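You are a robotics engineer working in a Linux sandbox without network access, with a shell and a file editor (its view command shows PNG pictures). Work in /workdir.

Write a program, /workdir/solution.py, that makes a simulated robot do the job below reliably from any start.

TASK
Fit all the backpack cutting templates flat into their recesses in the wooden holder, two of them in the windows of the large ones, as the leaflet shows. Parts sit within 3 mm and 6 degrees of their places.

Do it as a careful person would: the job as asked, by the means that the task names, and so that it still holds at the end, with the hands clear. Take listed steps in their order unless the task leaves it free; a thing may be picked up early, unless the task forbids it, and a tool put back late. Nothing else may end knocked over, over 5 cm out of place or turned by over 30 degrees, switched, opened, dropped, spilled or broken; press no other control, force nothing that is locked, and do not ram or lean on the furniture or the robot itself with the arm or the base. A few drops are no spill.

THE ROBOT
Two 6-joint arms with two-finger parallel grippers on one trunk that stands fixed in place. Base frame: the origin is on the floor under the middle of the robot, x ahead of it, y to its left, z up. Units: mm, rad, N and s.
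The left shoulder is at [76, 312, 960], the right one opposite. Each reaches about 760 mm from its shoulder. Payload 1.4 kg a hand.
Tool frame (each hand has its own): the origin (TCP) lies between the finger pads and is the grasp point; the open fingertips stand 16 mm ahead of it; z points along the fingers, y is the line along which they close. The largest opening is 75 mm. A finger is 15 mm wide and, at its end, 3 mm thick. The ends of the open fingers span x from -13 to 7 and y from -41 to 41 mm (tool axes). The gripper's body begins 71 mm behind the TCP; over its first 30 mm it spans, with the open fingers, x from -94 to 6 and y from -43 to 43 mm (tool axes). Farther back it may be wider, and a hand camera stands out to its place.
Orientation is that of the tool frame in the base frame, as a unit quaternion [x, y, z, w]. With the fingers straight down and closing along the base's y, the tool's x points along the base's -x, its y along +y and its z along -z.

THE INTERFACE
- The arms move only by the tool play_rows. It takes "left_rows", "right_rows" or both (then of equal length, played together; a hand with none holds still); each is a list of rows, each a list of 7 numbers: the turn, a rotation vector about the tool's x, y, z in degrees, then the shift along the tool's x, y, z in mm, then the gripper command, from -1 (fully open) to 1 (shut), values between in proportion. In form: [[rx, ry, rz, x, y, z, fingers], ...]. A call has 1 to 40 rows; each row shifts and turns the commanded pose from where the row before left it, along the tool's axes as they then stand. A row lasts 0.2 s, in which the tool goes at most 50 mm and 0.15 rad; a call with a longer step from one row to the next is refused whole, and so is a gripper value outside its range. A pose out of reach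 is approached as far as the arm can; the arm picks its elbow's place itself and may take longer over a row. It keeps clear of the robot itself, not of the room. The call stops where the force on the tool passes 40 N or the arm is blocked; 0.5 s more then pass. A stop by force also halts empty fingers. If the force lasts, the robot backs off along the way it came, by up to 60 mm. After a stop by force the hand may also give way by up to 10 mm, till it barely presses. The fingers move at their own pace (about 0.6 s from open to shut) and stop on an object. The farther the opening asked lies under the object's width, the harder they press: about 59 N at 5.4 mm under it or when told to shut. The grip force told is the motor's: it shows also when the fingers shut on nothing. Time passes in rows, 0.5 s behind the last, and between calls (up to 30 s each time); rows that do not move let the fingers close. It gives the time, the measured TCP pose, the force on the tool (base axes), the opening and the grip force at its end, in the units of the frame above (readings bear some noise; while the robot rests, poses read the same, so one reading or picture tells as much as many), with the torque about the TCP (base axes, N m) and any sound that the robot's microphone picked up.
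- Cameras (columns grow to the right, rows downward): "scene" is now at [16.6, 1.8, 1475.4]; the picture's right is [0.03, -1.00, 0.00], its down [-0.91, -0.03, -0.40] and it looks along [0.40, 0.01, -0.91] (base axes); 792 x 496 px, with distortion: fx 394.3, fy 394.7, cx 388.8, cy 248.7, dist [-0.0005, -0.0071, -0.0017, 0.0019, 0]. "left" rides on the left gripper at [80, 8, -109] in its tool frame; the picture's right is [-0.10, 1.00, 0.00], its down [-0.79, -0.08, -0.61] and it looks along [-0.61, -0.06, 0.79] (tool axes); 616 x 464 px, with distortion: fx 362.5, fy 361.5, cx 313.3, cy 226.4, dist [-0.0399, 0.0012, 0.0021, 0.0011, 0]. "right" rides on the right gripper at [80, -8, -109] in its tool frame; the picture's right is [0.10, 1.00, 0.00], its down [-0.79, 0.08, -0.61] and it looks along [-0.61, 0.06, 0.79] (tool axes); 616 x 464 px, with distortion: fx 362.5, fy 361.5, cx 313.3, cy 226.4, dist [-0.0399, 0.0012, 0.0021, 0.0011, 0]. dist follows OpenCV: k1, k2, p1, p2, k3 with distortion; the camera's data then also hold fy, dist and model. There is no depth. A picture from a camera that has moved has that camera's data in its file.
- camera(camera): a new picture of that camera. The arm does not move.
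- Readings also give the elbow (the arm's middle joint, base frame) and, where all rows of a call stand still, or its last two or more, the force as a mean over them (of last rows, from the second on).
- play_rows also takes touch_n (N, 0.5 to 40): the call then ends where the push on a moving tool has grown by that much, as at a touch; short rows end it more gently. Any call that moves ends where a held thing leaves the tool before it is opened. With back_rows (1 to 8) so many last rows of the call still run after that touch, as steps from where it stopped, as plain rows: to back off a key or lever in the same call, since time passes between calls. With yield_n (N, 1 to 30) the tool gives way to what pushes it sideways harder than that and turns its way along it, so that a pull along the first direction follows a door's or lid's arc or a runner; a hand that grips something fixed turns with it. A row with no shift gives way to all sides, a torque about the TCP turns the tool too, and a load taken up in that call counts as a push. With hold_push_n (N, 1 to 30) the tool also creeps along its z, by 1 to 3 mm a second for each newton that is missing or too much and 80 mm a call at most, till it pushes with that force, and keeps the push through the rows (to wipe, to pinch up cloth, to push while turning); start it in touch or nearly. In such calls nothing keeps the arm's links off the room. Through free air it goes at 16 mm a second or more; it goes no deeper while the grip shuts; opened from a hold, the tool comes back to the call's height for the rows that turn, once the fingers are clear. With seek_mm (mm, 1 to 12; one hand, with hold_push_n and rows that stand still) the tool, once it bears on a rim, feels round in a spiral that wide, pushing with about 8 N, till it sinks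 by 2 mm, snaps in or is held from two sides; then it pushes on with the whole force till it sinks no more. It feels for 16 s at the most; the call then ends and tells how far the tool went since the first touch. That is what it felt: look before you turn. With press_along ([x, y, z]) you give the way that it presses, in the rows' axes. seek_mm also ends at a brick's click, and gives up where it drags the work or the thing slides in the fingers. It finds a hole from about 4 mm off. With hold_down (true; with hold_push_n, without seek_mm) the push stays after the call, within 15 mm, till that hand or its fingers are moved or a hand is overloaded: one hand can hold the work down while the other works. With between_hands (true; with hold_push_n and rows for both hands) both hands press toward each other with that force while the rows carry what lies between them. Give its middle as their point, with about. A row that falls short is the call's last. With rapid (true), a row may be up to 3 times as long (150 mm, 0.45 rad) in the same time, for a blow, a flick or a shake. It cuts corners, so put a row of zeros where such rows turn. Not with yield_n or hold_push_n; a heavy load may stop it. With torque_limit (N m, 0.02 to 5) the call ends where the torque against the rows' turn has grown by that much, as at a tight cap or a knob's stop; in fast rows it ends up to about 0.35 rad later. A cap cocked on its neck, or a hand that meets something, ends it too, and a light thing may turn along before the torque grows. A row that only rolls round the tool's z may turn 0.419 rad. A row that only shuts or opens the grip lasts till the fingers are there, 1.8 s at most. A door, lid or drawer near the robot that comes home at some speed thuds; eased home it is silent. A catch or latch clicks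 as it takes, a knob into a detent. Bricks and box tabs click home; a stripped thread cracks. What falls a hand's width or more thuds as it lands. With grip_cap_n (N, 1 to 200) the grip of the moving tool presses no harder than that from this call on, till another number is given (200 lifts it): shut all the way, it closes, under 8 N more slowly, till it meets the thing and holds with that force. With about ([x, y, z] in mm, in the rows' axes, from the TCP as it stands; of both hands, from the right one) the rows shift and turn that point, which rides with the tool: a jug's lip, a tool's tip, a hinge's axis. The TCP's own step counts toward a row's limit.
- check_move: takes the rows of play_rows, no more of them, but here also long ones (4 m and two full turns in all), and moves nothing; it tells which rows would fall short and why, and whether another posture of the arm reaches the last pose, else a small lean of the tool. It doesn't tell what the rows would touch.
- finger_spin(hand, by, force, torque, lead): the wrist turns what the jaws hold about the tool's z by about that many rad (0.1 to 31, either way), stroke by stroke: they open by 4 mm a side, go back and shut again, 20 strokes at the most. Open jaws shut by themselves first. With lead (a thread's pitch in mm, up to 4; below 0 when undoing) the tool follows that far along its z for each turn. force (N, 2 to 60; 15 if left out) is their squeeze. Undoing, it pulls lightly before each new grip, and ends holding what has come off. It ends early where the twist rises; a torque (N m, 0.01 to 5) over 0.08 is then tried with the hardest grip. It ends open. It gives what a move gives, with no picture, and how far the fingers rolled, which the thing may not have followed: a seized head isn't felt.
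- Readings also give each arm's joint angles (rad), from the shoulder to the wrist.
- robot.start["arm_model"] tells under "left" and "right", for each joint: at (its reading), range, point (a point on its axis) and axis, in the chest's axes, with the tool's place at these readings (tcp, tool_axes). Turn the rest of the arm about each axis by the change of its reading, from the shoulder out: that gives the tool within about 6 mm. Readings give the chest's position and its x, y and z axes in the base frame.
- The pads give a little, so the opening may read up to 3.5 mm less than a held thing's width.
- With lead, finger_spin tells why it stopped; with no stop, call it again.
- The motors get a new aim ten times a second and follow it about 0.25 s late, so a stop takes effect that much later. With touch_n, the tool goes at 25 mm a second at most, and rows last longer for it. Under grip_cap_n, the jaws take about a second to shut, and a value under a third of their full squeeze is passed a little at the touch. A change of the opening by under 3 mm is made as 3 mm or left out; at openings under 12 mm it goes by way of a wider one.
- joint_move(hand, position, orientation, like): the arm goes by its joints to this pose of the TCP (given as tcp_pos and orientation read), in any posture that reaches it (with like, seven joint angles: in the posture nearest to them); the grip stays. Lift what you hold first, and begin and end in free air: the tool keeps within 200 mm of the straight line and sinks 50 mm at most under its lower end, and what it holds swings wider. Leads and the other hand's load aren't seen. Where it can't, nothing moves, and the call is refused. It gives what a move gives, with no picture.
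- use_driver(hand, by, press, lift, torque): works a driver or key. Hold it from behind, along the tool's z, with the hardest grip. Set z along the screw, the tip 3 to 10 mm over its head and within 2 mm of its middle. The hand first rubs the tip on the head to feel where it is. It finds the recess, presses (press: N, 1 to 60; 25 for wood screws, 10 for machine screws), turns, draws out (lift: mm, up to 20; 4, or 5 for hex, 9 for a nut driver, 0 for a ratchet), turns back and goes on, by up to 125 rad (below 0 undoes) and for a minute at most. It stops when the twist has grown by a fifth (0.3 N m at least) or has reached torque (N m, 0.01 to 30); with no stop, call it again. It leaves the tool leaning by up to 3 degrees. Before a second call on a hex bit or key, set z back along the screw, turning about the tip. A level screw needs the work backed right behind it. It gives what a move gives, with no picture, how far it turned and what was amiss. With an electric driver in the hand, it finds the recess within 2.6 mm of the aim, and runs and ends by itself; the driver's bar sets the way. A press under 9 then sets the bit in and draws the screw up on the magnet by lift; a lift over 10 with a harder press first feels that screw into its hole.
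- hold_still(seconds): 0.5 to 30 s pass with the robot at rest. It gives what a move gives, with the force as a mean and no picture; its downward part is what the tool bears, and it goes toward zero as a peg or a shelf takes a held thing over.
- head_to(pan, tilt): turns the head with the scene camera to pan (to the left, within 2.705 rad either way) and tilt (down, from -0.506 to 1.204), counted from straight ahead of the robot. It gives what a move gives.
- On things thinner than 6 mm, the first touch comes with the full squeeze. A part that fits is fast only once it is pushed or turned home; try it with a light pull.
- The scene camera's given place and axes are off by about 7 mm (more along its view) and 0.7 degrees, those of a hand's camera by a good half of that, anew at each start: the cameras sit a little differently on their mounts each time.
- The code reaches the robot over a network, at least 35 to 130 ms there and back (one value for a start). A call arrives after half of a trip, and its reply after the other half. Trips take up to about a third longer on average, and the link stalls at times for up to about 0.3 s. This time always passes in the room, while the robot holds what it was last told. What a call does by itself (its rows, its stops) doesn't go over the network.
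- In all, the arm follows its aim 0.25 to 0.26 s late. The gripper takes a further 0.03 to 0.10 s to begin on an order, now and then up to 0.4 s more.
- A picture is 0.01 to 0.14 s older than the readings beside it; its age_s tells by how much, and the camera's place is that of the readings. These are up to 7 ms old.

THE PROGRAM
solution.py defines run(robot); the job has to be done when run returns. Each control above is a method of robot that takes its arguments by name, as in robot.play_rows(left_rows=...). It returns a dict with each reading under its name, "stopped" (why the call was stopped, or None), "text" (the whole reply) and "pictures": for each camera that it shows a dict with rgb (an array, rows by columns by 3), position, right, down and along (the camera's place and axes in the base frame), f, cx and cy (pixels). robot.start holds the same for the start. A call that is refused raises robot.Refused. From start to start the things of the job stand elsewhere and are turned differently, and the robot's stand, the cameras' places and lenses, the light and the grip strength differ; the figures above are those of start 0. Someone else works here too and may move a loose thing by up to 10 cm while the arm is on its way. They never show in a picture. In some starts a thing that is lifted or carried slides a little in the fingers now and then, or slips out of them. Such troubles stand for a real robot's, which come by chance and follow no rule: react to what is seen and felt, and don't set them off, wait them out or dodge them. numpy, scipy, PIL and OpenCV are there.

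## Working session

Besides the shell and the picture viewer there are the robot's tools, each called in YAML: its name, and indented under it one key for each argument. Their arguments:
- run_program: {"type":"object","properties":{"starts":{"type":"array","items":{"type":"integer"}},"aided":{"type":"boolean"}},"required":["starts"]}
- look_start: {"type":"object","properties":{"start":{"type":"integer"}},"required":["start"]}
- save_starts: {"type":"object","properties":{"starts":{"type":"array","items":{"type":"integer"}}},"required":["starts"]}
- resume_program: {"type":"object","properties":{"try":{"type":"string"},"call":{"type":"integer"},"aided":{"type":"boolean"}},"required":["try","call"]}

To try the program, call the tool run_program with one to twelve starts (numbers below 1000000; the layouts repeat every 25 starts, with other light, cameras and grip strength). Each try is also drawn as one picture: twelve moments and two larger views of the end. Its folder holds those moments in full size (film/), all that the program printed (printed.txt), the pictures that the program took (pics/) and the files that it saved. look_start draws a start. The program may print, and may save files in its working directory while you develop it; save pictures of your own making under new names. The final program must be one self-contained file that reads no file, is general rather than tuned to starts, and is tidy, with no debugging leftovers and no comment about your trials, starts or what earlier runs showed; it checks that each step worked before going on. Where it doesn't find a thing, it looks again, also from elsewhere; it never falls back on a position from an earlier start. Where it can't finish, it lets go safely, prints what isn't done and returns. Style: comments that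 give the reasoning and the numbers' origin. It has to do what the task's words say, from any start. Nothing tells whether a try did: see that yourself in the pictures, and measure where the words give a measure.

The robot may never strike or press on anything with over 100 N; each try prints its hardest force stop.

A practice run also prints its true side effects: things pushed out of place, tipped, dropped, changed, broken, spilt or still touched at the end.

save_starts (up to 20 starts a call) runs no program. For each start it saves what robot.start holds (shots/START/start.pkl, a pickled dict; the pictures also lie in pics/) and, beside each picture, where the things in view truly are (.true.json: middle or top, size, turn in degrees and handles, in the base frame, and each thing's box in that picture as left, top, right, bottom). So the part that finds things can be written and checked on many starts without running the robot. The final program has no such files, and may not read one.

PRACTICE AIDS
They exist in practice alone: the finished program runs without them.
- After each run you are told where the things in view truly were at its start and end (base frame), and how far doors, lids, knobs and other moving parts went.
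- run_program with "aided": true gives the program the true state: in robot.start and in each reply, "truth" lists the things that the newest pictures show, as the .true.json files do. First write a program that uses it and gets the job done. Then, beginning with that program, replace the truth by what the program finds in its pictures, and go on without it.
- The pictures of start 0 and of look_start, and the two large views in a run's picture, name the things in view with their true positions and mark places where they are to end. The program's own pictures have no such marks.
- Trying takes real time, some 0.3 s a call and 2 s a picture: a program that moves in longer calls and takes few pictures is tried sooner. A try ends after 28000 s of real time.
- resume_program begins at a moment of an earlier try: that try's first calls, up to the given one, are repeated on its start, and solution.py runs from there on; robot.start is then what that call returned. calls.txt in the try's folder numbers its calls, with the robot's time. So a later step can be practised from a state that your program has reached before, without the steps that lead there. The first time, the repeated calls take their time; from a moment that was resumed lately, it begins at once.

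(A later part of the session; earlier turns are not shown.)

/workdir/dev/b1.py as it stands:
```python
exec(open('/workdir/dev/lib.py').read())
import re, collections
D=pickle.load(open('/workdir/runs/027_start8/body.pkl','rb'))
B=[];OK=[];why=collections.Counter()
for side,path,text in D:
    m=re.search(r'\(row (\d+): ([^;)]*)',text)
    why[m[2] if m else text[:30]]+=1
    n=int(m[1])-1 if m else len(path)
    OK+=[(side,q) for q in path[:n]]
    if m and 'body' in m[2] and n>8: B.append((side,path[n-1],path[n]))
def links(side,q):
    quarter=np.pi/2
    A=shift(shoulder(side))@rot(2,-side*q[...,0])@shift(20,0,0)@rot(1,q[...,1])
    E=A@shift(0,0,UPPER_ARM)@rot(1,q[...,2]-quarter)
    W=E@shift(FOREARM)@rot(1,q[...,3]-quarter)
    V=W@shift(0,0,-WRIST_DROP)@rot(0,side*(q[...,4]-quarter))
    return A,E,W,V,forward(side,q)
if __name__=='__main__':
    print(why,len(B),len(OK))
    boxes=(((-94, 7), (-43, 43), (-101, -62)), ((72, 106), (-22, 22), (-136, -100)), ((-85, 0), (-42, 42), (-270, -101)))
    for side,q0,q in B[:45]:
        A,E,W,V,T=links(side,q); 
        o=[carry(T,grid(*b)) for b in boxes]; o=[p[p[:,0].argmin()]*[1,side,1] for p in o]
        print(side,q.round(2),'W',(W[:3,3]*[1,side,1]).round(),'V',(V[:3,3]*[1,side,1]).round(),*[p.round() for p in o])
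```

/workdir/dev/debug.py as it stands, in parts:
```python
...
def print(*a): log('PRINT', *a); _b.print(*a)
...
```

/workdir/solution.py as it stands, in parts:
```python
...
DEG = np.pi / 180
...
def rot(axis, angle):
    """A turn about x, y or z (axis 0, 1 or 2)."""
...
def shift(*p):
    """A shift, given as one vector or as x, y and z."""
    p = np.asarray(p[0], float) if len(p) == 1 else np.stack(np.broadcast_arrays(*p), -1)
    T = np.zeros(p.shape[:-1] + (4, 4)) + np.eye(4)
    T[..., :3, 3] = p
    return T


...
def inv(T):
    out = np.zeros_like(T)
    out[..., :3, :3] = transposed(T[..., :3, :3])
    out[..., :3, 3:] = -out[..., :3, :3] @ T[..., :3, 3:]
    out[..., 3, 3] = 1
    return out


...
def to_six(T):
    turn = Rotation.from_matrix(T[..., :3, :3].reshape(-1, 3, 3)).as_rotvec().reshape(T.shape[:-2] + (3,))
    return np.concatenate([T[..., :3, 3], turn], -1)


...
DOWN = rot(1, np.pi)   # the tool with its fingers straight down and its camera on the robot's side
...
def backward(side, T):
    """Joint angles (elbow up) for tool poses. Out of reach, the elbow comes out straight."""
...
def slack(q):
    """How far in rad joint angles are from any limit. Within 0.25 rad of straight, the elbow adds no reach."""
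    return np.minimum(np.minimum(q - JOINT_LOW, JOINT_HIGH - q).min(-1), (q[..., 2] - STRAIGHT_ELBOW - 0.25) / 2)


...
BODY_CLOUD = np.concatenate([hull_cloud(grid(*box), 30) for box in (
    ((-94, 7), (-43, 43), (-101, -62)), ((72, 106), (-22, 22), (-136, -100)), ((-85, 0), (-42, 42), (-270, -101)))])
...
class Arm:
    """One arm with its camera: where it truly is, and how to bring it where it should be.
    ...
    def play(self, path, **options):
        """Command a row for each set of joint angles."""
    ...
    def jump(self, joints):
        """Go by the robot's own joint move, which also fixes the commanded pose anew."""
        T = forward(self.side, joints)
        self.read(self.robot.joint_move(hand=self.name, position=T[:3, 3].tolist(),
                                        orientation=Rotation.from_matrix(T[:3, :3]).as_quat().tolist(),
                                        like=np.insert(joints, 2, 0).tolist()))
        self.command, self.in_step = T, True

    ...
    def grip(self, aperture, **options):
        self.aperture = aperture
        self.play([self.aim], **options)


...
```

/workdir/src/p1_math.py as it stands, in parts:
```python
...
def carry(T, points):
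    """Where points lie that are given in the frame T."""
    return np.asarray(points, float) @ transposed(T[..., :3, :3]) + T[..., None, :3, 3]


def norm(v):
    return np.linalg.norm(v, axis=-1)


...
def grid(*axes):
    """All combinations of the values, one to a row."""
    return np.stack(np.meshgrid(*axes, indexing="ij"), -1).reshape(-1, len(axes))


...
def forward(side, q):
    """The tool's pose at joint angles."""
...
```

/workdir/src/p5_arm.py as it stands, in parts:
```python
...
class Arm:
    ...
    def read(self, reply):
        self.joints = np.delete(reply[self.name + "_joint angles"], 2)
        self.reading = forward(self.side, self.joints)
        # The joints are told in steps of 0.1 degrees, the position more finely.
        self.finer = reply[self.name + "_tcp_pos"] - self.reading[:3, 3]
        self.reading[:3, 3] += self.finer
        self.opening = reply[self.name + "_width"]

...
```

```bash
cd /workdir; export OMP_NUM_THREADS=1 OPENBLAS_NUM_THREADS=1; cat > dev/b3.py <<'E'
__name__='x'
exec(open('/workdir/dev/b1.py').read())
from scipy.optimize import least_squares
TB=np.array([forward(s,(a+b)/2) for s,a,b in B]); S=np.array([b[0] for b in B])
TO=np.array([forward(s,q) for s,q in OK[::7]]); SO=np.array([o[0] for o in OK[::7]])
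def sdf(P,X=160,Z=875,Y=425):
    d=np.stack([P[...,0]-X,P[...,2]-Z,np.abs(P[...,1])-Y],-1)
    return norm(np.maximum(d,0))+np.minimum(d.max(-1),0)
boxes=np.array((((-94, 7), (-43, 43), (-101, -62)), ((72, 106), (-22, 22), (-136, -100)), ((-85, 0), (-42, 42), (-270, -101))),float)
u=grid(*[np.linspace(0,1,7)]*3); u=u[((u==0)|(u==1)).sum(1)>=2]
def parts(T,bx,*a): return np.stack([sdf(carry(T,b[:,0]+u*(b[:,1]-b[:,0])),*a).min(-1) for b in bx],-1)
d=parts(TB,boxes); w=d.argmin(1)
for k in range(3): print(k,(w==k).sum(),np.percentile(d[w==k,k],[0,5,25,50,75,95,100]))
for X,Z in ((140,860),(140,875),(150,860),(135,850)):
    d=parts(TB,boxes,X,Z).min(1); print(X,Z,np.percentile(d,[0,5,25,50,75,95,100]))
def res(v):
    bx=v[:18].reshape(3,3,2)
    return np.r_[parts(TB,bx,*v[18:]).min(1),np.minimum(parts(TO,bx,*v[18:]).min(1),0),(v-v0)*0.05]
v0=np.r_[boxes.ravel(),160,875,425]
r=least_squares(res,v0,loss='soft_l1',f_scale=2,diff_step=None,max_nfev=40)
print(r.x[:18].reshape(3,3,2).round(),r.x[18:]); d=parts(TB,r.x[:18].reshape(3,3,2),*r.x[18:]); w=d.argmin(1)
for k in range(3):
    if (w==k).any(): print(k,(w==k).sum(),np.percentile(d[w==k,k],[0,5,25,50,75,95,100]))
for i in np.argsort(-d.min(1))[:12]:
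    A,E,W,V,T=links(S[i],B[i][2]); print(d[i].round(),B[i][2].round(2),W[:3,3].round(),V[:3,3].round(),T[:3,3].round())
E
python dev/b3.py
```

```text
0 295 [-20.9   -1.6    8.5   14.67  20.38  44.98  82.67]
1 358 [-40.08 -23.13 -16.59 -10.67  -7.14   8.64  83.37]
2 116 [-60.15 -32.47 -21.06 -14.59  -2.15   9.32  17.82]
140 860 [-42.08  -5.76   5.26  14.79  33.41  45.65  99.41]
140 875 [-44.9  -14.78   1.89  11.93  31.21  43.6   85.09]
150 860 [-45.15 -11.74  -2.43   7.24  24.22  39.01  98.52]
135 850 [-35.15   1.3   11.82  21.77  40.26  53.34 109.86]
[[[ -88.    4.]
  [ -54.   54.]
  [ -67.  -40.]]

 [[  74.   93.]
  [  -5.    2.]
  [-123. -123.]]

 [[ -61.  -32.]
  [ -10.   15.]
  [-265. -100.]]] [168.43 870.15 434.85]
0 443 [-15.47  -6.22  -2.12   0.22   2.53  24.14  93.33]
1 276 [-18.69  -6.07  -2.8    0.15   3.89   9.01  12.96]
2 50 [-27.19  -8.57  -1.77   0.21   3.14   6.6    8.59]
[ 93. 119. 167.] [-0.56 -0.52  2.45  0.85  1.01 -0.25] [ 178. -374. 1158.] [ 199. -388. 1089.] [ 251. -327.  937.]
[ 67. 104. 133.] [-0.53 -0.55  2.66  0.57  0.9   0.29] [ 166. -362. 1112.] [ 195. -379. 1046.] [ 268. -290.  917.]
[ 64. 166. 133.] [-0.59 -0.86  2.66  1.07  0.87  0.49] [ 120.  340. 1134.] [ 136.  351. 1063.] [199. 245. 943.]
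[ 61. 126. 139.] [ 0.91 -0.42  2.5   0.81  2.31 -0.02] [ 155.  178. 1134.] [ 166.  163. 1062.] [248. 242. 933.]
[ 59. 154. 133.] [-0.34 -0.91  2.67  0.98  1.35  1.06] [ 120. -321. 1135.] [ 147. -331. 1067.] [ 209. -274.  917.]
[ 56.  68. 116.] [-0.58 -0.3   2.56  0.89  0.75 -0.64] [ 203. -393. 1103.] [ 202. -392. 1029.] [ 228. -285.  897.]
[ 56. 137. 118.] [-0.08 -0.42  2.54  1.17  1.63  1.65] [ 213.  312. 1125.] [ 202.  311. 1051.] [182. 276. 884.]
[ 53.  97. 118.] [-0.04 -0.14  2.5   0.74  1.33  0.02] [ 258. -308. 1090.] [ 262. -308. 1016.] [ 227. -266.  853.]
[ 51.  86. 107.] [-0.37  0.21  2.43  0.92  0.53 -0.32] [ 289. -389. 1033.] [ 261. -378.  965.] [ 239. -223.  894.]
[ 48.  86. 108.] [ 0.06 -0.06  2.51  0.69  1.56 -0.05] [ 267.  288. 1074.] [ 267.  288. 1000.] [223. 291. 833.]
[ 46.  56. 116.] [ 0.33 -0.64  2.72  0.53  1.22 -0.31] [ 160.  266. 1104.] [ 195.  254. 1040.] [222. 199. 879.]
[ 43. 137. 118.] [ 0.05 -1.27  2.8   1.01  1.96  2.02] [  71. -299. 1107.] [ 112. -298. 1046.] [ 224. -319.  917.]
```

```bash
cd /workdir; cat src/p[1-8]*.py > solution.py; cat >> solution.py <<'E'

import pickle, re
def log(*a): pass
def run(robot):
    arms = [Arm(robot, "left", 1), Arm(robot, "right", -1)]
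    for a in arms: a.jump(a.parking); a.grip(36); a.play([a.aim] * 4)
    rng = np.random.default_rng(6); out = []
    while len(out) < 2400:
        a = arms[len(out) % 2]
        p = [rng.uniform(370, 420), a.side * rng.uniform(-330, 520), rng.uniform(752, 810) if rng.random() < .75 else rng.uniform(810, 930)]
        T = shift(p) @ rot(2, rng.uniform(-np.pi, np.pi)) @ rot(1, rng.uniform(0, 70) * DEG) @ rot(2, rng.uniform(-np.pi, np.pi)) @ DOWN
        line = shift(-4.0 * np.arange(33), 0, 0) @ T
        q = backward(a.side, line); ok = slack(q) > 0.03
        n = int(np.argmin(np.r_[ok, False]))
        if n < 8: continue
        if carry(line[0], BODY_CLOUD)[:, 2].min() < 750: continue
        if carry(line[n - 1], BODY_CLOUD)[:, 0].min() > 170: continue
        path = np.r_[np.linspace(a.parking, q[0], 9)[1:-1], q[:n]]
        poses = forward(a.side, path)
        steps = to_six(inv(np.r_[a.command[None], poses[:-1]]) @ poses)
        rows = np.c_[steps[:, 3:] / DEG, steps[:, :3], np.full(len(poses), 1 - 72 / 75)]
        try: text = robot.check_move(**{a.name + "_rows": rows.tolist()})["text"]
        except robot.Refused as e: text = "REFUSED " + str(e)
        out.append((a.side, path, text))
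    pickle.dump(out, open("body.pkl", "wb"))
    print(sum("robot's body" in o[2] for o in out))
E
python -m py_compile solution.py
```

```text
(no output)
```

run_program:
  starts: [1]
  aided: true

```text
start 1: the program ran to its end; ended at 125 s after 2406 calls; force stops 0; side effects: none; picture: runs/028_start1/film.png
truly, at the start (base frame, mm): back panel template middle [464.0, 292.0, 780.0], turned 90.0 degrees; front panel template middle [464.0, -172.0, 780.0], turned -96.0 degrees; left gusset template middle [469.0, -258.0, 780.0], turned 90.0 degrees; right gusset template middle [467.0, 378.0, 780.0], turned -85.0 degrees; left strap template middle [353.0, 490.0, 762.0], turned 67.0 degrees; right strap template middle [476.0, -347.0, 778.0], turned -164.0 degrees; bag floor template middle [350.0, 395.0, 780.0], turned 90.0 degrees; side pocket template middle [283.0, -67.0, 769.0], turned -172.0 degrees; handle template middle [356.0, 305.0, 780.0], turned -10.0 degrees; front pocket template middle [350.0, -240.0, 780.0], turned 180.0 degrees; lash patch template middle [377.0, -314.0, 780.0], turned -25.0 degrees; template holder middle [432.0, 60.0, 777.0], turned -90.0 degrees; grey project board middle [418.0, 60.0, 759.0], turned -90.0 degrees; leaflet middle [631.0, 25.0, 883.0], turned -90.0 degrees; narrow cloth offcut middle [715.0, 321.0, 751.0], its own corners [[645.0, 375.0, 751.0], [699.0, 272.0, 752.0], [782.0, 301.0, 750.0], [784.0, 355.0, 762.0]], 100% lying open
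truly, at the end (base frame, mm): back panel template middle [464.0, 292.0, 780.0], turned 90.0 degrees; front panel template middle [464.0, -172.0, 780.0], turned -96.0 degrees; left gusset template middle [469.0, -258.0, 780.0], turned 90.0 degrees; right gusset template middle [467.0, 378.0, 780.0], turned -85.0 degrees; left strap template middle [353.0, 490.0, 762.0], turned 67.0 degrees; right strap template middle [476.0, -347.0, 778.0], turned -164.0 degrees; bag floor template middle [350.0, 395.0, 780.0], turned 90.0 degrees; side pocket template middle [283.0, -67.0, 769.0], turned -172.0 degrees; handle template middle [356.0, 305.0, 780.0], turned -10.0 degrees; front pocket template middle [350.0, -240.0, 780.0], turned 180.0 degrees; lash patch template middle [377.0, -314.0, 780.0], turned -25.0 degrees
742
```

```bash
cd /workdir; export OMP_NUM_THREADS=1 OPENBLAS_NUM_THREADS=1; cp final_025.py solution.py; sed -i 's#runs/027_start8/body.pkl#runs/028_start1/body.pkl#' dev/b1.py; cat > dev/b4.py <<'E'
__name__='x'
exec(open('/workdir/dev/b1.py').read())
from scipy.optimize import least_squares
print(why,len(B))
TB=np.array([forward(s,(a+b)/2) for s,a,b in B]); S=np.array([b[0] for b in B])
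TO=np.array([forward(s,q) for s,q in OK[::3]]); SO=np.array([o[0] for o in OK[::3]])
def sdf(P,X=160,Z=875,Y=425):
    d=np.stack([P[...,0]-X,P[...,2]-Z,np.abs(P[...,1])-Y],-1)
    return norm(np.maximum(d,0))+np.minimum(d.max(-1),0)
sp=np.array([(85,0,-120,20),(-44,0,-166,45),(-44,0,-240,45),(-44,0,-120,40),(-75,28,-75,22),(-75,-28,-75,22),(-10,28,-75,22),(-10,-28,-75,22),(35,0,-100,20)],float)
def parts(T,sp,*a): return sdf(carry(T,sp[:,:3]),*a)-sp[:,3]
near=parts(TO,sp).min(1)<30; TO=TO[near]; print(len(TO))
def res(v):
    s=v[:-3].reshape(-1,4)
    return np.r_[parts(TB,s,*v[-3:]).min(1),np.minimum(parts(TO,s,*v[-3:]).min(1),0),(v-v0)*0.1,(v[-3]-160)*5]
v0=np.r_[sp.ravel(),160,875,425]
r=least_squares(res,v0,loss='soft_l1',f_scale=2,max_nfev=60)
s=r.x[:-3].reshape(-1,4);print(s.round(),r.x[-3:]); d=parts(TB,s,*r.x[-3:]); w=d.argmin(1)
for k in range(len(s)):
    if (w==k).any(): print(k,(w==k).sum(),np.percentile(d[w==k,k],[0,5,25,50,75,95,100]))
print(np.percentile(parts(TO,s,*r.x[-3:]).min(1),[0,.1,1,5]))
for i in np.argsort(-d.min(1))[:14]:
    A,E,W,V,T=links(S[i],B[i][2]); print(d[i].min().round(),w[i],B[i][2].round(2),W[:3,3].round(),V[:3,3].round(),T[:3,3].round(),carry(T,[[85,0,-120]])[0].round())
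E
python dev/b4.py
```

```text
Counter({'every row is in reach': 1658, "the arm would meet the robot's body": 742}) 739
5074
[[  89.   -0. -120.   15.]
 [ -43.   -0. -171.   33.]
 [ -56.   10. -248.   24.]
 [ -57.    1. -115.   33.]
 [ -72.   22.  -63.   29.]
 [ -70.  -23.  -63.   31.]
 [ -10.   30.  -77.   25.]
 [   4.   -0.   -5.   80.]
 [  35.    4. -100.   23.]] [160.08 855.19 422.74]
0 463 [-9.28 -4.62 -1.99  0.01  3.97  7.98 10.89]
1 61 [-3.48 -2.41 -1.16 -0.01  1.39  3.72 23.97]
2 7 [-3.77 -3.22 -0.7  10.91 22.15 23.53 24.  ]
3 53 [-8.04 -4.36 -1.81  0.25  2.15  5.94  8.19]
4 71 [-6.03 -2.86 -1.24  0.06  1.37  3.06  4.4 ]
5 77 [-6.07 -3.5  -1.15  0.22  1.22  3.25 11.4 ]
6 1 [0.03 0.03 0.03 0.03 0.03 0.03 0.03]
7 4 [ 1.67  6.74 27.03 37.33 39.3  39.57 39.64]
8 2 [-0.01 -0.01  0.    0.02  0.03  0.04  0.04]
[-8.1  -4.48 -0.8   2.64]
40.0 7 [ 0.52 -0.45  2.62  0.6   2.36 -0.07] [ 182.  230. 1109.] [ 205.  217. 1040.] [266. 319. 916.] [129. 305. 968.]
39.0 7 [-0.62 -0.66  2.65  0.51  1.21  0.11] [ 147.  362. 1124.] [ 183.  388. 1064.] [266. 370. 915.] [135. 318. 957.]
35.0 7 [-0.43 -0.52  2.5   0.81  0.96 -0.37] [ 185. -357. 1147.] [ 208. -368. 1078.] [ 253. -298.  927.] [ 121. -341.  975.]
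24.0 2 [ 0.76  0.81  2.67 -1.35  1.24 -1.69] [ 193. -172.  890.] [ 238. -129.  850.] [335. -18. 761.] [ 369. -150.  816.]
24.0 1 [ 0.97  0.74  2.61 -1.39  1.9  -1.01] [176. 131. 902.] [215.  75. 873.] [359.  23. 796.] [301. 158. 806.]
22.0 2 [ 0.79  0.8   2.68 -1.3   1.91 -1.58] [190. 168. 893.] [233. 124. 851.] [384. 108. 770.] [332. 219. 851.]
22.0 2 [ 1.09  0.89  2.2  -1.13  1.38 -1.23] [198. -37. 885.] [230.  23. 857.] [309. 154. 777.] [350.  13. 790.]
11.0 5 [ 1.01  0.8   2.44 -1.27  1.09 -1.58] [190.  93. 894.] [226.  35. 865.] [ 276. -116.  801.] [355.   5. 827.]
11.0 2 [ 1.16  0.92  2.03 -0.81  1.6  -1.59] [192.   7. 891.] [217.  64. 851.] [317. 172. 762.] [351.  47. 830.]
11.0 1 [ 1.17  0.83  2.22 -1.02  1.84 -1.03] [176.  25. 901.] [202. -36. 868.] [ 325. -119.  781.] [305.  25. 802.]
11.0 0 [ 0.2  -0.28  2.89  0.11  2.04  1.15] [ 181. -276. 1034.] [ 211. -270.  966.] [ 270. -297.  807.] [ 185. -189.  859.]
11.0 0 [ 0.65 -0.05  2.75  0.15  1.99  1.66] [ 193.  200. 1028.] [210. 187. 958.] [269. 176. 796.] [181.  85. 871.]
11.0 0 [-0.99  0.55  2.24  0.35  0.89  0.03] [224. 550. 977.] [225. 551. 903.] [290. 457. 775.] [182. 426. 869.]
11.0 0 [-0.38  0.18  2.81 -0.36  1.87  0.36] [ 212. -361.  987.] [ 246. -375.  923.] [ 275. -424.  760.] [ 186. -319.  813.]
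```

```bash
cd /workdir; ls; ls src dev; wc -l src/*; cat fin.py; cat mk.sh
```

```text
__pycache__
all_truth.txt
dev
fin.py
final_025.py
keep_014.py
mk.sh
pics
runs
shots
solution.py
src
src_014
src_017
src_018
src_024
start0
v
dev:
arms.pkl
b1.py
b2.py
b3.py
b4.py
c1.py
crop.py
data.py
debug.py
dump.py
e2.py
e3.py
f.py
g.py
hb.py
i1.py
i2.py
j1.py
j2.py
j3.py
j4.py
k.py
k1.py
k2.py
k3.py
k4.py
k5.py
kin0.py
lib.py
m1.py
m2.py
m3.py
m4.py
m5.py
mont.py
q3.py
q4.py
q5.py
quiet.py
rl.py
s.py
t1.py
t10.py
t11.py
t12.py
t13.py
t14.py
t15.py
t2.py
t3.py
t4.py
t5.py
t6.py
t7.py
t8.py
t9.py
u1.py
u2.py
u3.py
u4.py
u5.py
u6.py
u7.py
w1.py
w10.py
w11.py
w2.py
w3.py
w4.py
w5.py
w6.py
w7.py
w8.py
w9.py
x1.py
x2.py
x3.py
x4.py
xb.py
y1.py
y2.py
y3.py
y4.py
y5.py

src:
p1_math.py
p2_shapes.py
p3_vision.py
p4_room.py
p5_arm.py
p6_find.py
p7_plan.py
p8_job.py
  169 src/p1_math.py
  260 src/p2_shapes.py
  218 src/p3_vision.py
  116 src/p4_room.py
  235 src/p5_arm.py
  145 src/p6_find.py
  182 src/p7_plan.py
  531 src/p8_job.py
 1856 total
"""Build the final solution.py from src/: drop the log(...) statements and even out the blank lines."""
import ast, glob, re
text = "\n\n\n".join(open(p).read().strip("\n") for p in sorted(glob.glob("src/p[1-8]*.py"))) + "\n"
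drop = set()
for n in ast.walk(ast.parse(text)):
    if isinstance(n, ast.Expr) and isinstance(n.value, ast.Call) and getattr(n.value.func, "id", "") == "log":
        drop |= set(range(n.lineno, n.end_lineno + 1))
text = "".join(l for i, l in enumerate(text.splitlines(True), 1) if i not in drop)
compile(text, "solution.py", "exec")
open("solution.py", "w").write(text)
print(len(text.splitlines()), "lines;", len(drop), "dropped")
for i, l in enumerate(text.splitlines(), 1):
    if len(l) > 120 or re.search(r"\blog\(|sixd|K6|debug|traceback|\s$", l.replace("np.log(", "")): print(i, len(l), l)
cat src/p[1-8]*.py dev/debug.py > solution.py; python -m py_compile solution.py
```

```bash
cd /workdir; cat src/p1_math.py src/p2_shapes.py
```

```text
"""Fit the eleven backpack templates into the wooden holder, in the order of the leaflet.

A recess leaves 0.7 mm of play, while the arms' readings are off by millimetres and degrees. So
all that must be exact is done by sight, by fitting models of the things to the edges in a picture:

1. The scene camera finds the holder, which is then the reference for everything else.
2. Each arm learns its own errors from pictures of the holder.
3. The hand cameras find the templates. Each is looked at again just before it is taken.
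4. A template that lies toppled, or that no one grasp can bring home, is set down on the way.
5. Load and recess are measured in the same picture, and the load is lowered till it is seen sunk.
6. Each template is checked from two sides after letting go, and once more at the end.

Lengths are mm and angles rad. A pose is a 4x4 matrix; most helpers also take stacks of them.
"""
import cv2
import numpy as np
from scipy.spatial import ConvexHull
from scipy.spatial.transform import Rotation

DEG = np.pi / 180
RNG = np.random.default_rng(1)


# ---------------------------------------------------------------------------------------- poses

def rot(axis, angle):
    """A turn about x, y or z (axis 0, 1 or 2)."""
    angle = np.asarray(angle, float)
    T = np.zeros(angle.shape + (4, 4))
    i, j = (axis + 1) % 3, (axis + 2) % 3
    T[..., axis, axis] = T[..., 3, 3] = 1
    T[..., i, i] = T[..., j, j] = np.cos(angle)
    T[..., j, i] = np.sin(angle)
    T[..., i, j] = -np.sin(angle)
    return T


def shift(*p):
    """A shift, given as one vector or as x, y and z."""
    p = np.asarray(p[0], float) if len(p) == 1 else np.stack(np.broadcast_arrays(*p), -1)
    T = np.zeros(p.shape[:-1] + (4, 4)) + np.eye(4)
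    T[..., :3, 3] = p
    return T


def transposed(M):
    return np.swapaxes(M, -1, -2)


def inv(T):
    out = np.zeros_like(T)
    out[..., :3, :3] = transposed(T[..., :3, :3])
    out[..., :3, 3:] = -out[..., :3, :3] @ T[..., :3, 3:]
    out[..., 3, 3] = 1
    return out


def to_pose(v):
    """Shift and rotation vector (six numbers) as a pose."""
    v = np.asarray(v, float)
    T = shift(v[..., :3])
    T[..., :3, :3] = Rotation.from_rotvec(v[..., 3:].reshape(-1, 3)).as_matrix().reshape(v.shape[:-1] + (3, 3))
    return T


def to_six(T):
    turn = Rotation.from_matrix(T[..., :3, :3].reshape(-1, 3, 3)).as_rotvec().reshape(T.shape[:-2] + (3,))
    return np.concatenate([T[..., :3, 3], turn], -1)


def carry(T, points):
    """Where points lie that are given in the frame T."""
    return np.asarray(points, float) @ transposed(T[..., :3, :3]) + T[..., None, :3, 3]


def norm(v):
    return np.linalg.norm(v, axis=-1)


def unit(v):
    return v / (norm(v)[..., None] + 1e-9)


def at_height(xy, z):
    return np.concatenate([xy, np.zeros(xy.shape[:-1] + (1,)) + z], -1)


def heading(T):
    """A pose's turn about the vertical."""
    return np.arctan2(T[..., 1, 0] - T[..., 0, 1], T[..., 0, 0] + T[..., 1, 1])


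def lean(T):
    """Angle between a pose's z and the vertical."""
    return np.arccos(np.clip(T[..., 2, 2], -1, 1))


def level(T):
    """The pose with its lean taken out."""
    return shift(T[:3, 3]) @ rot(2, heading(T))


def spread(mm, degrees):
    """Standard deviations of a pose's six numbers; each argument is one value or three."""
    return np.r_[np.ones(3) * mm, np.ones(3) * degrees * DEG]


def firm(deviations):
    """The inverse covariance of independent errors."""
    return np.diag(np.asarray(deviations, float) ** -2)


def scatter(count, mm, degrees):
    """Random small moves with these standard deviations."""
    return to_pose(RNG.normal(size=(count, 6)) * spread(np.array(mm), np.array(degrees)))


def grid(*axes):
    """All combinations of the values, one to a row."""
    return np.stack(np.meshgrid(*axes, indexing="ij"), -1).reshape(-1, len(axes))


# ----------------------------------------------------------------------------------- kinematics
# Link lengths and joint ranges are those of robot.start["arm_model"]. The third reading of each
# arm is a fixed joint and is left out. The right arm (side -1) mirrors the left (side +1).

JOINT_LOW = np.array([-2.583, -1.536, 0.035, -1.536, 0.035, -2.059])
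JOINT_HIGH = np.array([3.019, 2.059, 3.054, 1.536, 3.107, 2.059])
UPPER_ARM, FOREARM, WRIST_DROP = 264.0, np.array([245.0, 0.0, 60.0]), 74.0
WRIST_TO_TCP = np.array([-44.0, 0.0, -166.35])
STRAIGHT_ELBOW = np.arctan2(FOREARM[2], FOREARM[0])
DOWN = rot(1, np.pi)   # the tool with its fingers straight down and its camera on the robot's side


def shoulder(side):
    return np.array([60.0, 300.0 * side, 960.0])


def forward(side, q):
    """The tool's pose at joint angles."""
    quarter = np.pi / 2
    return (shift(shoulder(side)) @ rot(2, -side * q[..., 0]) @ shift(20, 0, 0) @ rot(1, q[..., 1])
            @ shift(0, 0, UPPER_ARM) @ rot(1, q[..., 2] - quarter) @ shift(FOREARM)
            @ rot(1, q[..., 3] - quarter) @ shift(0, 0, -WRIST_DROP) @ rot(0, side * (q[..., 4] - quarter))
            @ rot(2, side * q[..., 5]) @ shift(WRIST_TO_TCP) @ rot(1, np.pi))


def backward(side, T):
    """Joint angles (elbow up) for tool poses. Out of reach, the elbow comes out straight."""
    flange = T @ rot(1, np.pi)
    wrist = flange[..., :3, 3] - flange[..., :3, :3] @ WRIST_TO_TCP - shoulder(side)
    azimuth = np.arctan2(wrist[..., 1], wrist[..., 0])
    R = rot(2, -azimuth) @ flange
    pitch = np.arctan2(R[..., 0, 2], R[..., 2, 2])
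    swing = -np.arcsin(np.clip(R[..., 1, 2], -1, 1))
    roll = np.arctan2(R[..., 1, 0], R[..., 1, 1])
    out = norm(wrist[..., :2]) - 20 + WRIST_DROP * np.sin(pitch)
    up = wrist[..., 2] + WRIST_DROP * np.cos(pitch)
    fore = norm(FOREARM)
    bend = np.arccos(np.clip((out ** 2 + up ** 2 - UPPER_ARM ** 2 - fore ** 2) / (2 * UPPER_ARM * fore), -1, 1))
    lift = np.arctan2(out, up) - np.arctan2(fore * np.sin(bend), UPPER_ARM + fore * np.cos(bend))
    elbow = bend + STRAIGHT_ELBOW
    return np.stack([-side * azimuth, lift, elbow, pitch + np.pi - lift - elbow,
                     side * swing + np.pi / 2, side * roll], -1)


def slack(q):
    """How far in rad joint angles are from any limit. Within 0.25 rad of straight, the elbow adds no reach."""
    return np.minimum(np.minimum(q - JOINT_LOW, JOINT_HIGH - q).min(-1), (q[..., 2] - STRAIGHT_ELBOW - 0.25) / 2)

# --------------------------------------------------------------------------------------- shapes
# All sizes were measured in close pictures of the set. An outline is a list of corners
# (x, y, radius), counter-clockwise. The holder's frame has its origin in the middle of its top
# face, x along its length and y toward the row of tall recesses.

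PLATE, KNOB_TOP, KNOB_RADIUS = 6.0, 24.0, 6.0   # the recesses are as deep as a plate is thick
GAP = 0.72                                      # between a template and the wall of its recess
STITCH_INSET = 3.0
HOLDER_SIZE, HOLDER_HEIGHT = np.array([352.0, 176.0]), 18.0
BOARD_SIZE, BOARD_HEIGHT = np.array([800.0, 220.0]), 18.0        # the cutting board under the holder
LEAFLET_SIZE, LEAFLET_LEAN = np.array([420.0, 297.0]), 27 * DEG  # it stands behind the board, leaning back

# What a point of a model looks like across its edge.
FALLING, ANY_STEP, LIGHT_LINE, DARK_LINE = range(4)
WHITE, BLACK = "white", "black"


class Outline:
    """A convex polygon with rounded corners."""

    def __init__(self, corners, grow=0.0):
        corners = np.array(corners, float)
        self.along = unit(np.roll(corners[:, :2], -1, 0) - corners[:, :2])
        self.out = np.c_[self.along[:, 1], -self.along[:, 0]]
        before = np.roll(self.out, 1, 0)
        mitre = (before + self.out) / (1 + (before * self.out).sum(1))[:, None]
        self.radius = np.maximum(corners[:, 2] + grow, 0.01)
        self.centre = corners[:, :2] + (grow - self.radius)[:, None] * mitre
        fine, normal = self.sample(1.5)
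        self.normals, first = np.unique(normal.round(3), axis=0, return_index=True)
        self.limits = (fine[first] * self.normals).sum(1)

    def sample(self, step):
        """Evenly spaced points on the outline and their outward normals."""
        angle = np.unwrap(np.arctan2(*np.r_[self.out[-1:], self.out].T[::-1]))
        ends = np.c_[angle[:-1], angle[1:]]
        sides = ((np.roll(self.centre, -1, 0) - self.centre) * self.along).sum(1)
        run = np.r_[0, np.cumsum(np.c_[self.radius * np.diff(angle), np.maximum(sides, 1e-6)].ravel())]
        count = max(8, round(run[-1] / step))
        s = (np.arange(count) + 0.5) * run[-1] / count
        piece = np.searchsorted(run, s) - 1
        i, straight = piece // 2, piece % 2
        a = np.interp(s, run, np.r_[ends.ravel(), angle[-1]])
        normal = np.c_[np.cos(a), np.sin(a)]
        slide = straight * (s - run[piece])
        return self.centre[i] + self.radius[i, None] * normal + slide[:, None] * self.along[i], normal

    def outside(self, xy):
        """Distance from the outline, below zero inside it."""
        return (xy @ self.normals.T - self.limits).max(-1)


def rectangle(size, radius):
    return Outline([(x * size[0] / 2, y * size[1] / 2, radius) for x, y in ((-1, -1), (1, -1), (1, 1), (-1, 1))])


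def moved(corners, dx, dy):
    return [(x + dx, y + dy, r) for x, y, r in corners]


def mirrored(corners):
    return [(-x, y, r) for x, y, r in corners[::-1]]


def tangents(normal):
    """Level directions along an outline, from its normals."""
    return at_height(np.stack([-normal[..., 1], normal[..., 0]], -1), 0)


def joined(count, pieces):
    """Stack pieces (points, directions, kind, weights) of an edge model for `count` poses."""
    sizes = [p[0].shape[-2] for p in pieces]
    points, directions = (np.concatenate([np.broadcast_to(p[k], (count, n, 3)) for p, n in zip(pieces, sizes)], 1)
                          for k in (0, 1))
    weights = np.concatenate([np.broadcast_to(p[3], (count, n)) for p, n in zip(pieces, sizes)], 1)
    return points, directions, np.repeat([p[2] for p in pieces], sizes), weights.astype(float)


class Template:
    """One template. Its frame lies on its underside, with z along the knob.

    `corners`, `knob` and `window` are given about a point that belongs at `slot` in the holder.
    It fits there in so many `turns`. `host` is the panel in whose window it goes.
    """

    def __init__(self, name, colour, corners, knob, slot, window=None, turns=1, stitch=LIGHT_LINE, host=None):
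        self.name, self.colour, self.turns, self.stitch_kind, self.host = name, colour, turns, stitch, host
        self.corners = moved(corners, -knob[0], -knob[1])
        self.outline = Outline(self.corners)
        self.stitch = Outline(self.corners, -STITCH_INSET)
        self.window = window and Outline(moved(window, -knob[0], -knob[1]), GAP)
        self.seat = shift(slot[0] + knob[0], slot[1] + knob[1], -PLATE)
        self.recess = Outline(moved(corners, *slot), GAP)
        # Points on the face (3 mm apart), within the plate (about 90, to test its colour), and on the edges.
        xy = grid(*[np.arange(-80, 80, 3.0) + 1.5] * 2)
        self.face = xy[self.covers(xy)]
        self.middle = np.r_[self.face.mean(0), PLATE / 2]
        xy = grid(*[np.arange(-80, 80, np.sqrt(len(self.face) / 10))] * 2)
        xy = xy[self.covers(xy, -0.3)]
        self.inner = at_height(xy, 1 + (PLATE - 2) * (np.arange(len(xy)) % 2)[:, None])
        self.rim = self.outline.sample(3)[0]
        self.size = norm(self.rim - self.middle[:2]).max()
        ring = KNOB_RADIUS * rot(2, np.arange(12) * np.pi / 6)[:, :2, 0]
        self.plate_points = np.r_[at_height(self.rim, 0), at_height(self.rim, PLATE)]
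        self.knob_points = np.concatenate([at_height(ring, z) for z in (PLATE, 12, 18, KNOB_TOP)])
        self.points = np.r_[self.plate_points, self.knob_points]
        self.hull = ConvexHull(self.points)
        self.samples, self.grasps = {}, None
        self.pose = None      # where it was last seen or put, in the world; None while it is lost
        self.hints = []       # places where it may be, each as (merit, point)
        self.failures = []    # tool poses with which it could not be taken or seated
        self.seated = False

    def place(self, pose):
        """Where the middle of its plate is at a pose."""
        return carry(pose, self.middle[None])[0]

    def covers(self, xy, margin=0.0):
        inside = self.outline.outside(xy) < margin
        return inside & (self.window.outside(xy) > -margin) if self.window else inside

    def attitudes(self, count):
        """Random ways to lie other than flat: leaning on an edge, or toppled onto a face of the hull."""
        a, b, c = np.moveaxis(self.points[self.hull.simplices], 1, 0)
        normals = self.hull.equations[:, :3]
        area = norm(np.cross(b - a, c - a)) * (normals[:, 2] > -0.9)
        toppled = normals[RNG.choice(len(area), count // 2, p=area / area.sum())]
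        tilt = np.r_[np.arccos(-toppled[:, 2]), RNG.uniform(8, 65, count // 2) * DEG]
        toward = np.r_[np.arctan2(toppled[:, 1], toppled[:, 0]), RNG.uniform(0, 2 * np.pi, count // 2)]
        return RNG.permutation(rot(2, RNG.uniform(0, 2 * np.pi, len(tilt))) @ rot(1, tilt) @ rot(2, -toward))

    def edges(self, eye, step, upper=1.0, lower=1.0):
        """The edges that show from each of the points `eye`, given in the template's frame.

        `upper` and `lower` weigh the plate's two rims against the stitching and the knob.
        """
        if step not in self.samples:
            spacing = step * np.sqrt(self.size / 30)
            rims = [self.outline.sample(spacing)]
            if self.window:
                xy, normal = self.window.sample(spacing)
                rims.append((xy, -normal))
            ring = rot(2, np.linspace(0, 2 * np.pi, max(8, round(38 / step)), endpoint=False))[:, :2, 0]
            self.samples[step] = [np.concatenate(a) for a in zip(*rims)], self.stitch.sample(spacing), ring
        (rim, out), (seam, seam_out), ring = self.samples[step]
        height = eye[:, 2:]
        facing = ((eye[:, None, :2] - rim) * out).sum(-1) > 0
        above, below = height > PLATE, height < 0
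        across = tangents(unit(eye[:, None, :2]))[..., :2] * KNOB_RADIUS
        levels = np.arange(PLATE + 4, KNOB_TOP - 1, step)[:, None]
        flanks = np.concatenate([at_height(s * across + 0 * levels, levels) for s in (1, -1)], 1)
        # An edge against the background always shows; one between two faces only in some light.
        points, directions, kinds, weights = joined(len(eye), [
            (at_height(rim, PLATE), tangents(out), ANY_STEP, upper * np.where(above & facing, 0.3, above | facing)),
            (at_height(rim, 0), tangents(out), ANY_STEP, lower * np.where(below & facing, 0.3, below | facing)),
            (at_height(seam, PLATE), tangents(seam_out), self.stitch_kind, unit(eye)[:, 2:] > 0.25),
            (at_height(ring * KNOB_RADIUS, KNOB_TOP - 0.2), tangents(ring), ANY_STEP,
             0.6 * ((height > KNOB_TOP) | (eye[:, :2] @ ring.T > 0))),
            (flanks, np.array([0, 0, 1.0]), ANY_STEP, 0.6 * (np.abs(unit(eye)[:, 2:]) < 0.9))])
        # Leave out what the knob hides of the plate and, seen from below, what the plate hides of the knob.
        sight = unit(eye[:, None] - points)
        on_knob = points[..., 2] > PLATE + 1
        nearest = -(points[..., :2] * sight[..., :2]).sum(-1) / (norm(sight[..., :2]) ** 2 + 1e-6)
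        nearest = np.clip(nearest, 0, (KNOB_TOP + 1 - points[..., 2]) / np.maximum(sight[..., 2], 1e-3))
        passing = points + nearest[..., None] * sight
        behind_knob = ~on_knob & (norm(passing[..., :2]) < KNOB_RADIUS + 1) & (passing[..., 2] > PLATE - 1)
        weights[behind_knob] = 0
        if (height < PLATE).any():
            down = (PLATE / 2 - points[..., 2]) / np.minimum(sight[..., 2], -1e-3)
            crossing = (points + down[..., None] * sight)[on_knob][:, :2]
            weights[on_knob] *= ~self.covers(crossing, 1.5)
        return points, directions, kinds, weights

    def top_edges(self, eye, step):
        """What shows of a template that is sunk in its recess."""
        return self.edges(eye, step, lower=0)

    def marks(self, eye, step):
        """Stitching and knob, which tell a template from an empty recess of its shape."""
        return self.edges(eye, step, upper=0, lower=0)


def make_templates():
    """The set, in the order of the leaflet. A colour is a hue in degrees and a strength, see CHROMA."""
    gusset = [(-18, -45, 3), (18, -45, 3), (18, 45, 3), (-18, 24.5, 8)]
    strap = [(-11, -50, 3), (2, -50, 3), (11, 34, 3), (-11, 50, 3)]
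    patch = [(0, -19, 3.5), (19, 0, 3.5), (0, 19, 3.5), (-19, 0, 3.5)]
    pocket = [(-25, -20, 3), (25, -20, 3), (25, 20, 15), (-25, 20, 15)]
    handle = [(-26, -11, 2), (26, -11, 2), (36, 0, 2), (26, 11, 2), (-26, 11, 2), (-36, 0, 2)]
    front = Template("front panel", (173, 0.3), [(-39, -52, 10), (39, -52, 10), (31, 52, 20), (-31, 52, 20)],
                     (0, 26), (48, 26), window=moved(pocket, 0, -19))
    back = Template("back panel", (-114, 0.27), [(-39, -52, 3), (39, -52, 3), (39, 52, 26), (-39, 52, 26)],
                    (0, -20), (-48, 26), window=moved(patch, 0, 22))
    return [
        front, back,
        Template("lash patch", WHITE, patch, (0, 0), (-48, 48), turns=4, stitch=DARK_LINE, host=back),
        Template("front pocket", (83, 0.65), pocket, (0, 0), (48, 7), stitch=DARK_LINE, host=front),
        Template("left gusset", (65, 0.7), gusset, (0, -6), (-115, 26)),
        Template("right gusset", (-38, 0.22), mirrored(gusset), (0, -6), (115, 26)),
        Template("left strap", (36, 0.62), strap, (-1, 10), (-154, 26)),
        Template("right strap", (-153, 0.5), mirrored(strap), (1, 10), (154, 26)),
        Template("handle", BLACK, handle, (0, 0), (110, -58), turns=2),
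        Template("side pocket", (3, 0.22), [(-17, -17, 8), (17, -17, 8), (22, 17, 2), (-22, 17, 2)],
                 (0, 0), (-105, -58), stitch=DARK_LINE),
        Template("bag floor", (54, 0.3), [(-39, -19, 14), (39, -19, 14), (39, 19, 3), (-39, 19, 3)],
                 (0, 0), (0, -58))]


class Holder:
    """The holder's edges, and points on its light top and in its dark recesses."""

    def __init__(self, templates):
        self.outline, self.templates = rectangle(HOLDER_SIZE, 6), templates
        self.cut = [t for t in templates if not t.host]
        xy = grid(np.arange(-173, 174, 7.2), np.arange(-84, 85, 7.0))
        distance = np.min([t.recess.outside(xy) for t in self.cut], 0)
        clear = np.abs(distance) > 1.5
        self.face, self.shade = at_height(xy[clear], 0), np.sign(distance[clear])
        self.pose = None

    def edges(self, eye, step):
        xy, out = self.outline.sample(step)
        facing = ((eye[:, None, :2] - xy) * out).sum(-1) > 0
        pieces = [(at_height(xy, 0), tangents(out), ANY_STEP, np.where(facing, 0.3, 0.7))]
        for t in self.cut:
            xy, out = t.recess.sample(step)
            wall_hidden = ((eye[:, None, :2] - xy) * out).sum(-1) > 0
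            pieces.append((at_height(xy, 0), tangents(out), FALLING, np.where(wall_hidden, 1.0, 0.5)))
        return joined(len(eye), pieces)


def sheet_edges(size):
    """The outline of a light rectangle on a darker ground."""
    xy, out = rectangle(size, 1).sample(8)
    return lambda eye, step: joined(len(eye), [(at_height(xy, 0), tangents(-out), FALLING, 1)])


# One finger in the tool frame, with y counted from its pad. The first list follows its outline
# as the hand camera sees it; the others are hulls of its lower and upper half.
FINGER_OUTLINE = np.array([(7.2, 22.15, -46.3), (7.0, 7.45, -10.5), (7.1, 2.53, 16.8), (6.4, 0.07, 16.2),
                           (-3.8, 0.1, 16.3), (-16.4, 0, 1.5), (-41.5, 1.6, -26.5)])
FINGER_WAIST = [(x, y, -10.5) for x in (7, -28) for y in (0, 7.5)]
FINGER_HULLS = [np.array(FINGER_WAIST + [(x, y, 16.5) for x in (7, -4.2) for y in (0, 2.6)]),
                np.array(FINGER_WAIST + [(7, 22.5, -46), (7, 25.5, -56), (7, 25, -66), (7, 0, -66), (-56, 0, -36),
                                         (-94, 0, -53), (-94, 25, -60)])]


def both_fingers(points, opening):
    return [(points + [0, opening / 2, 0]) * [1, side, 1] for side in (1, -1)]


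def finger_edges(opening):
    """The edge model of both fingers, with a point about every 2 mm."""
    pieces = []
    for line in both_fingers(FINGER_OUTLINE, opening):
        for a, b, count in zip(line, line[1:], (24, 14, 2, 5, 10, 14)):
            pieces.append((np.linspace(a, b, count + 2)[1:-1], unit(b - a), ANY_STEP, 1))
    return lambda eye, step: joined(len(eye), pieces)
```

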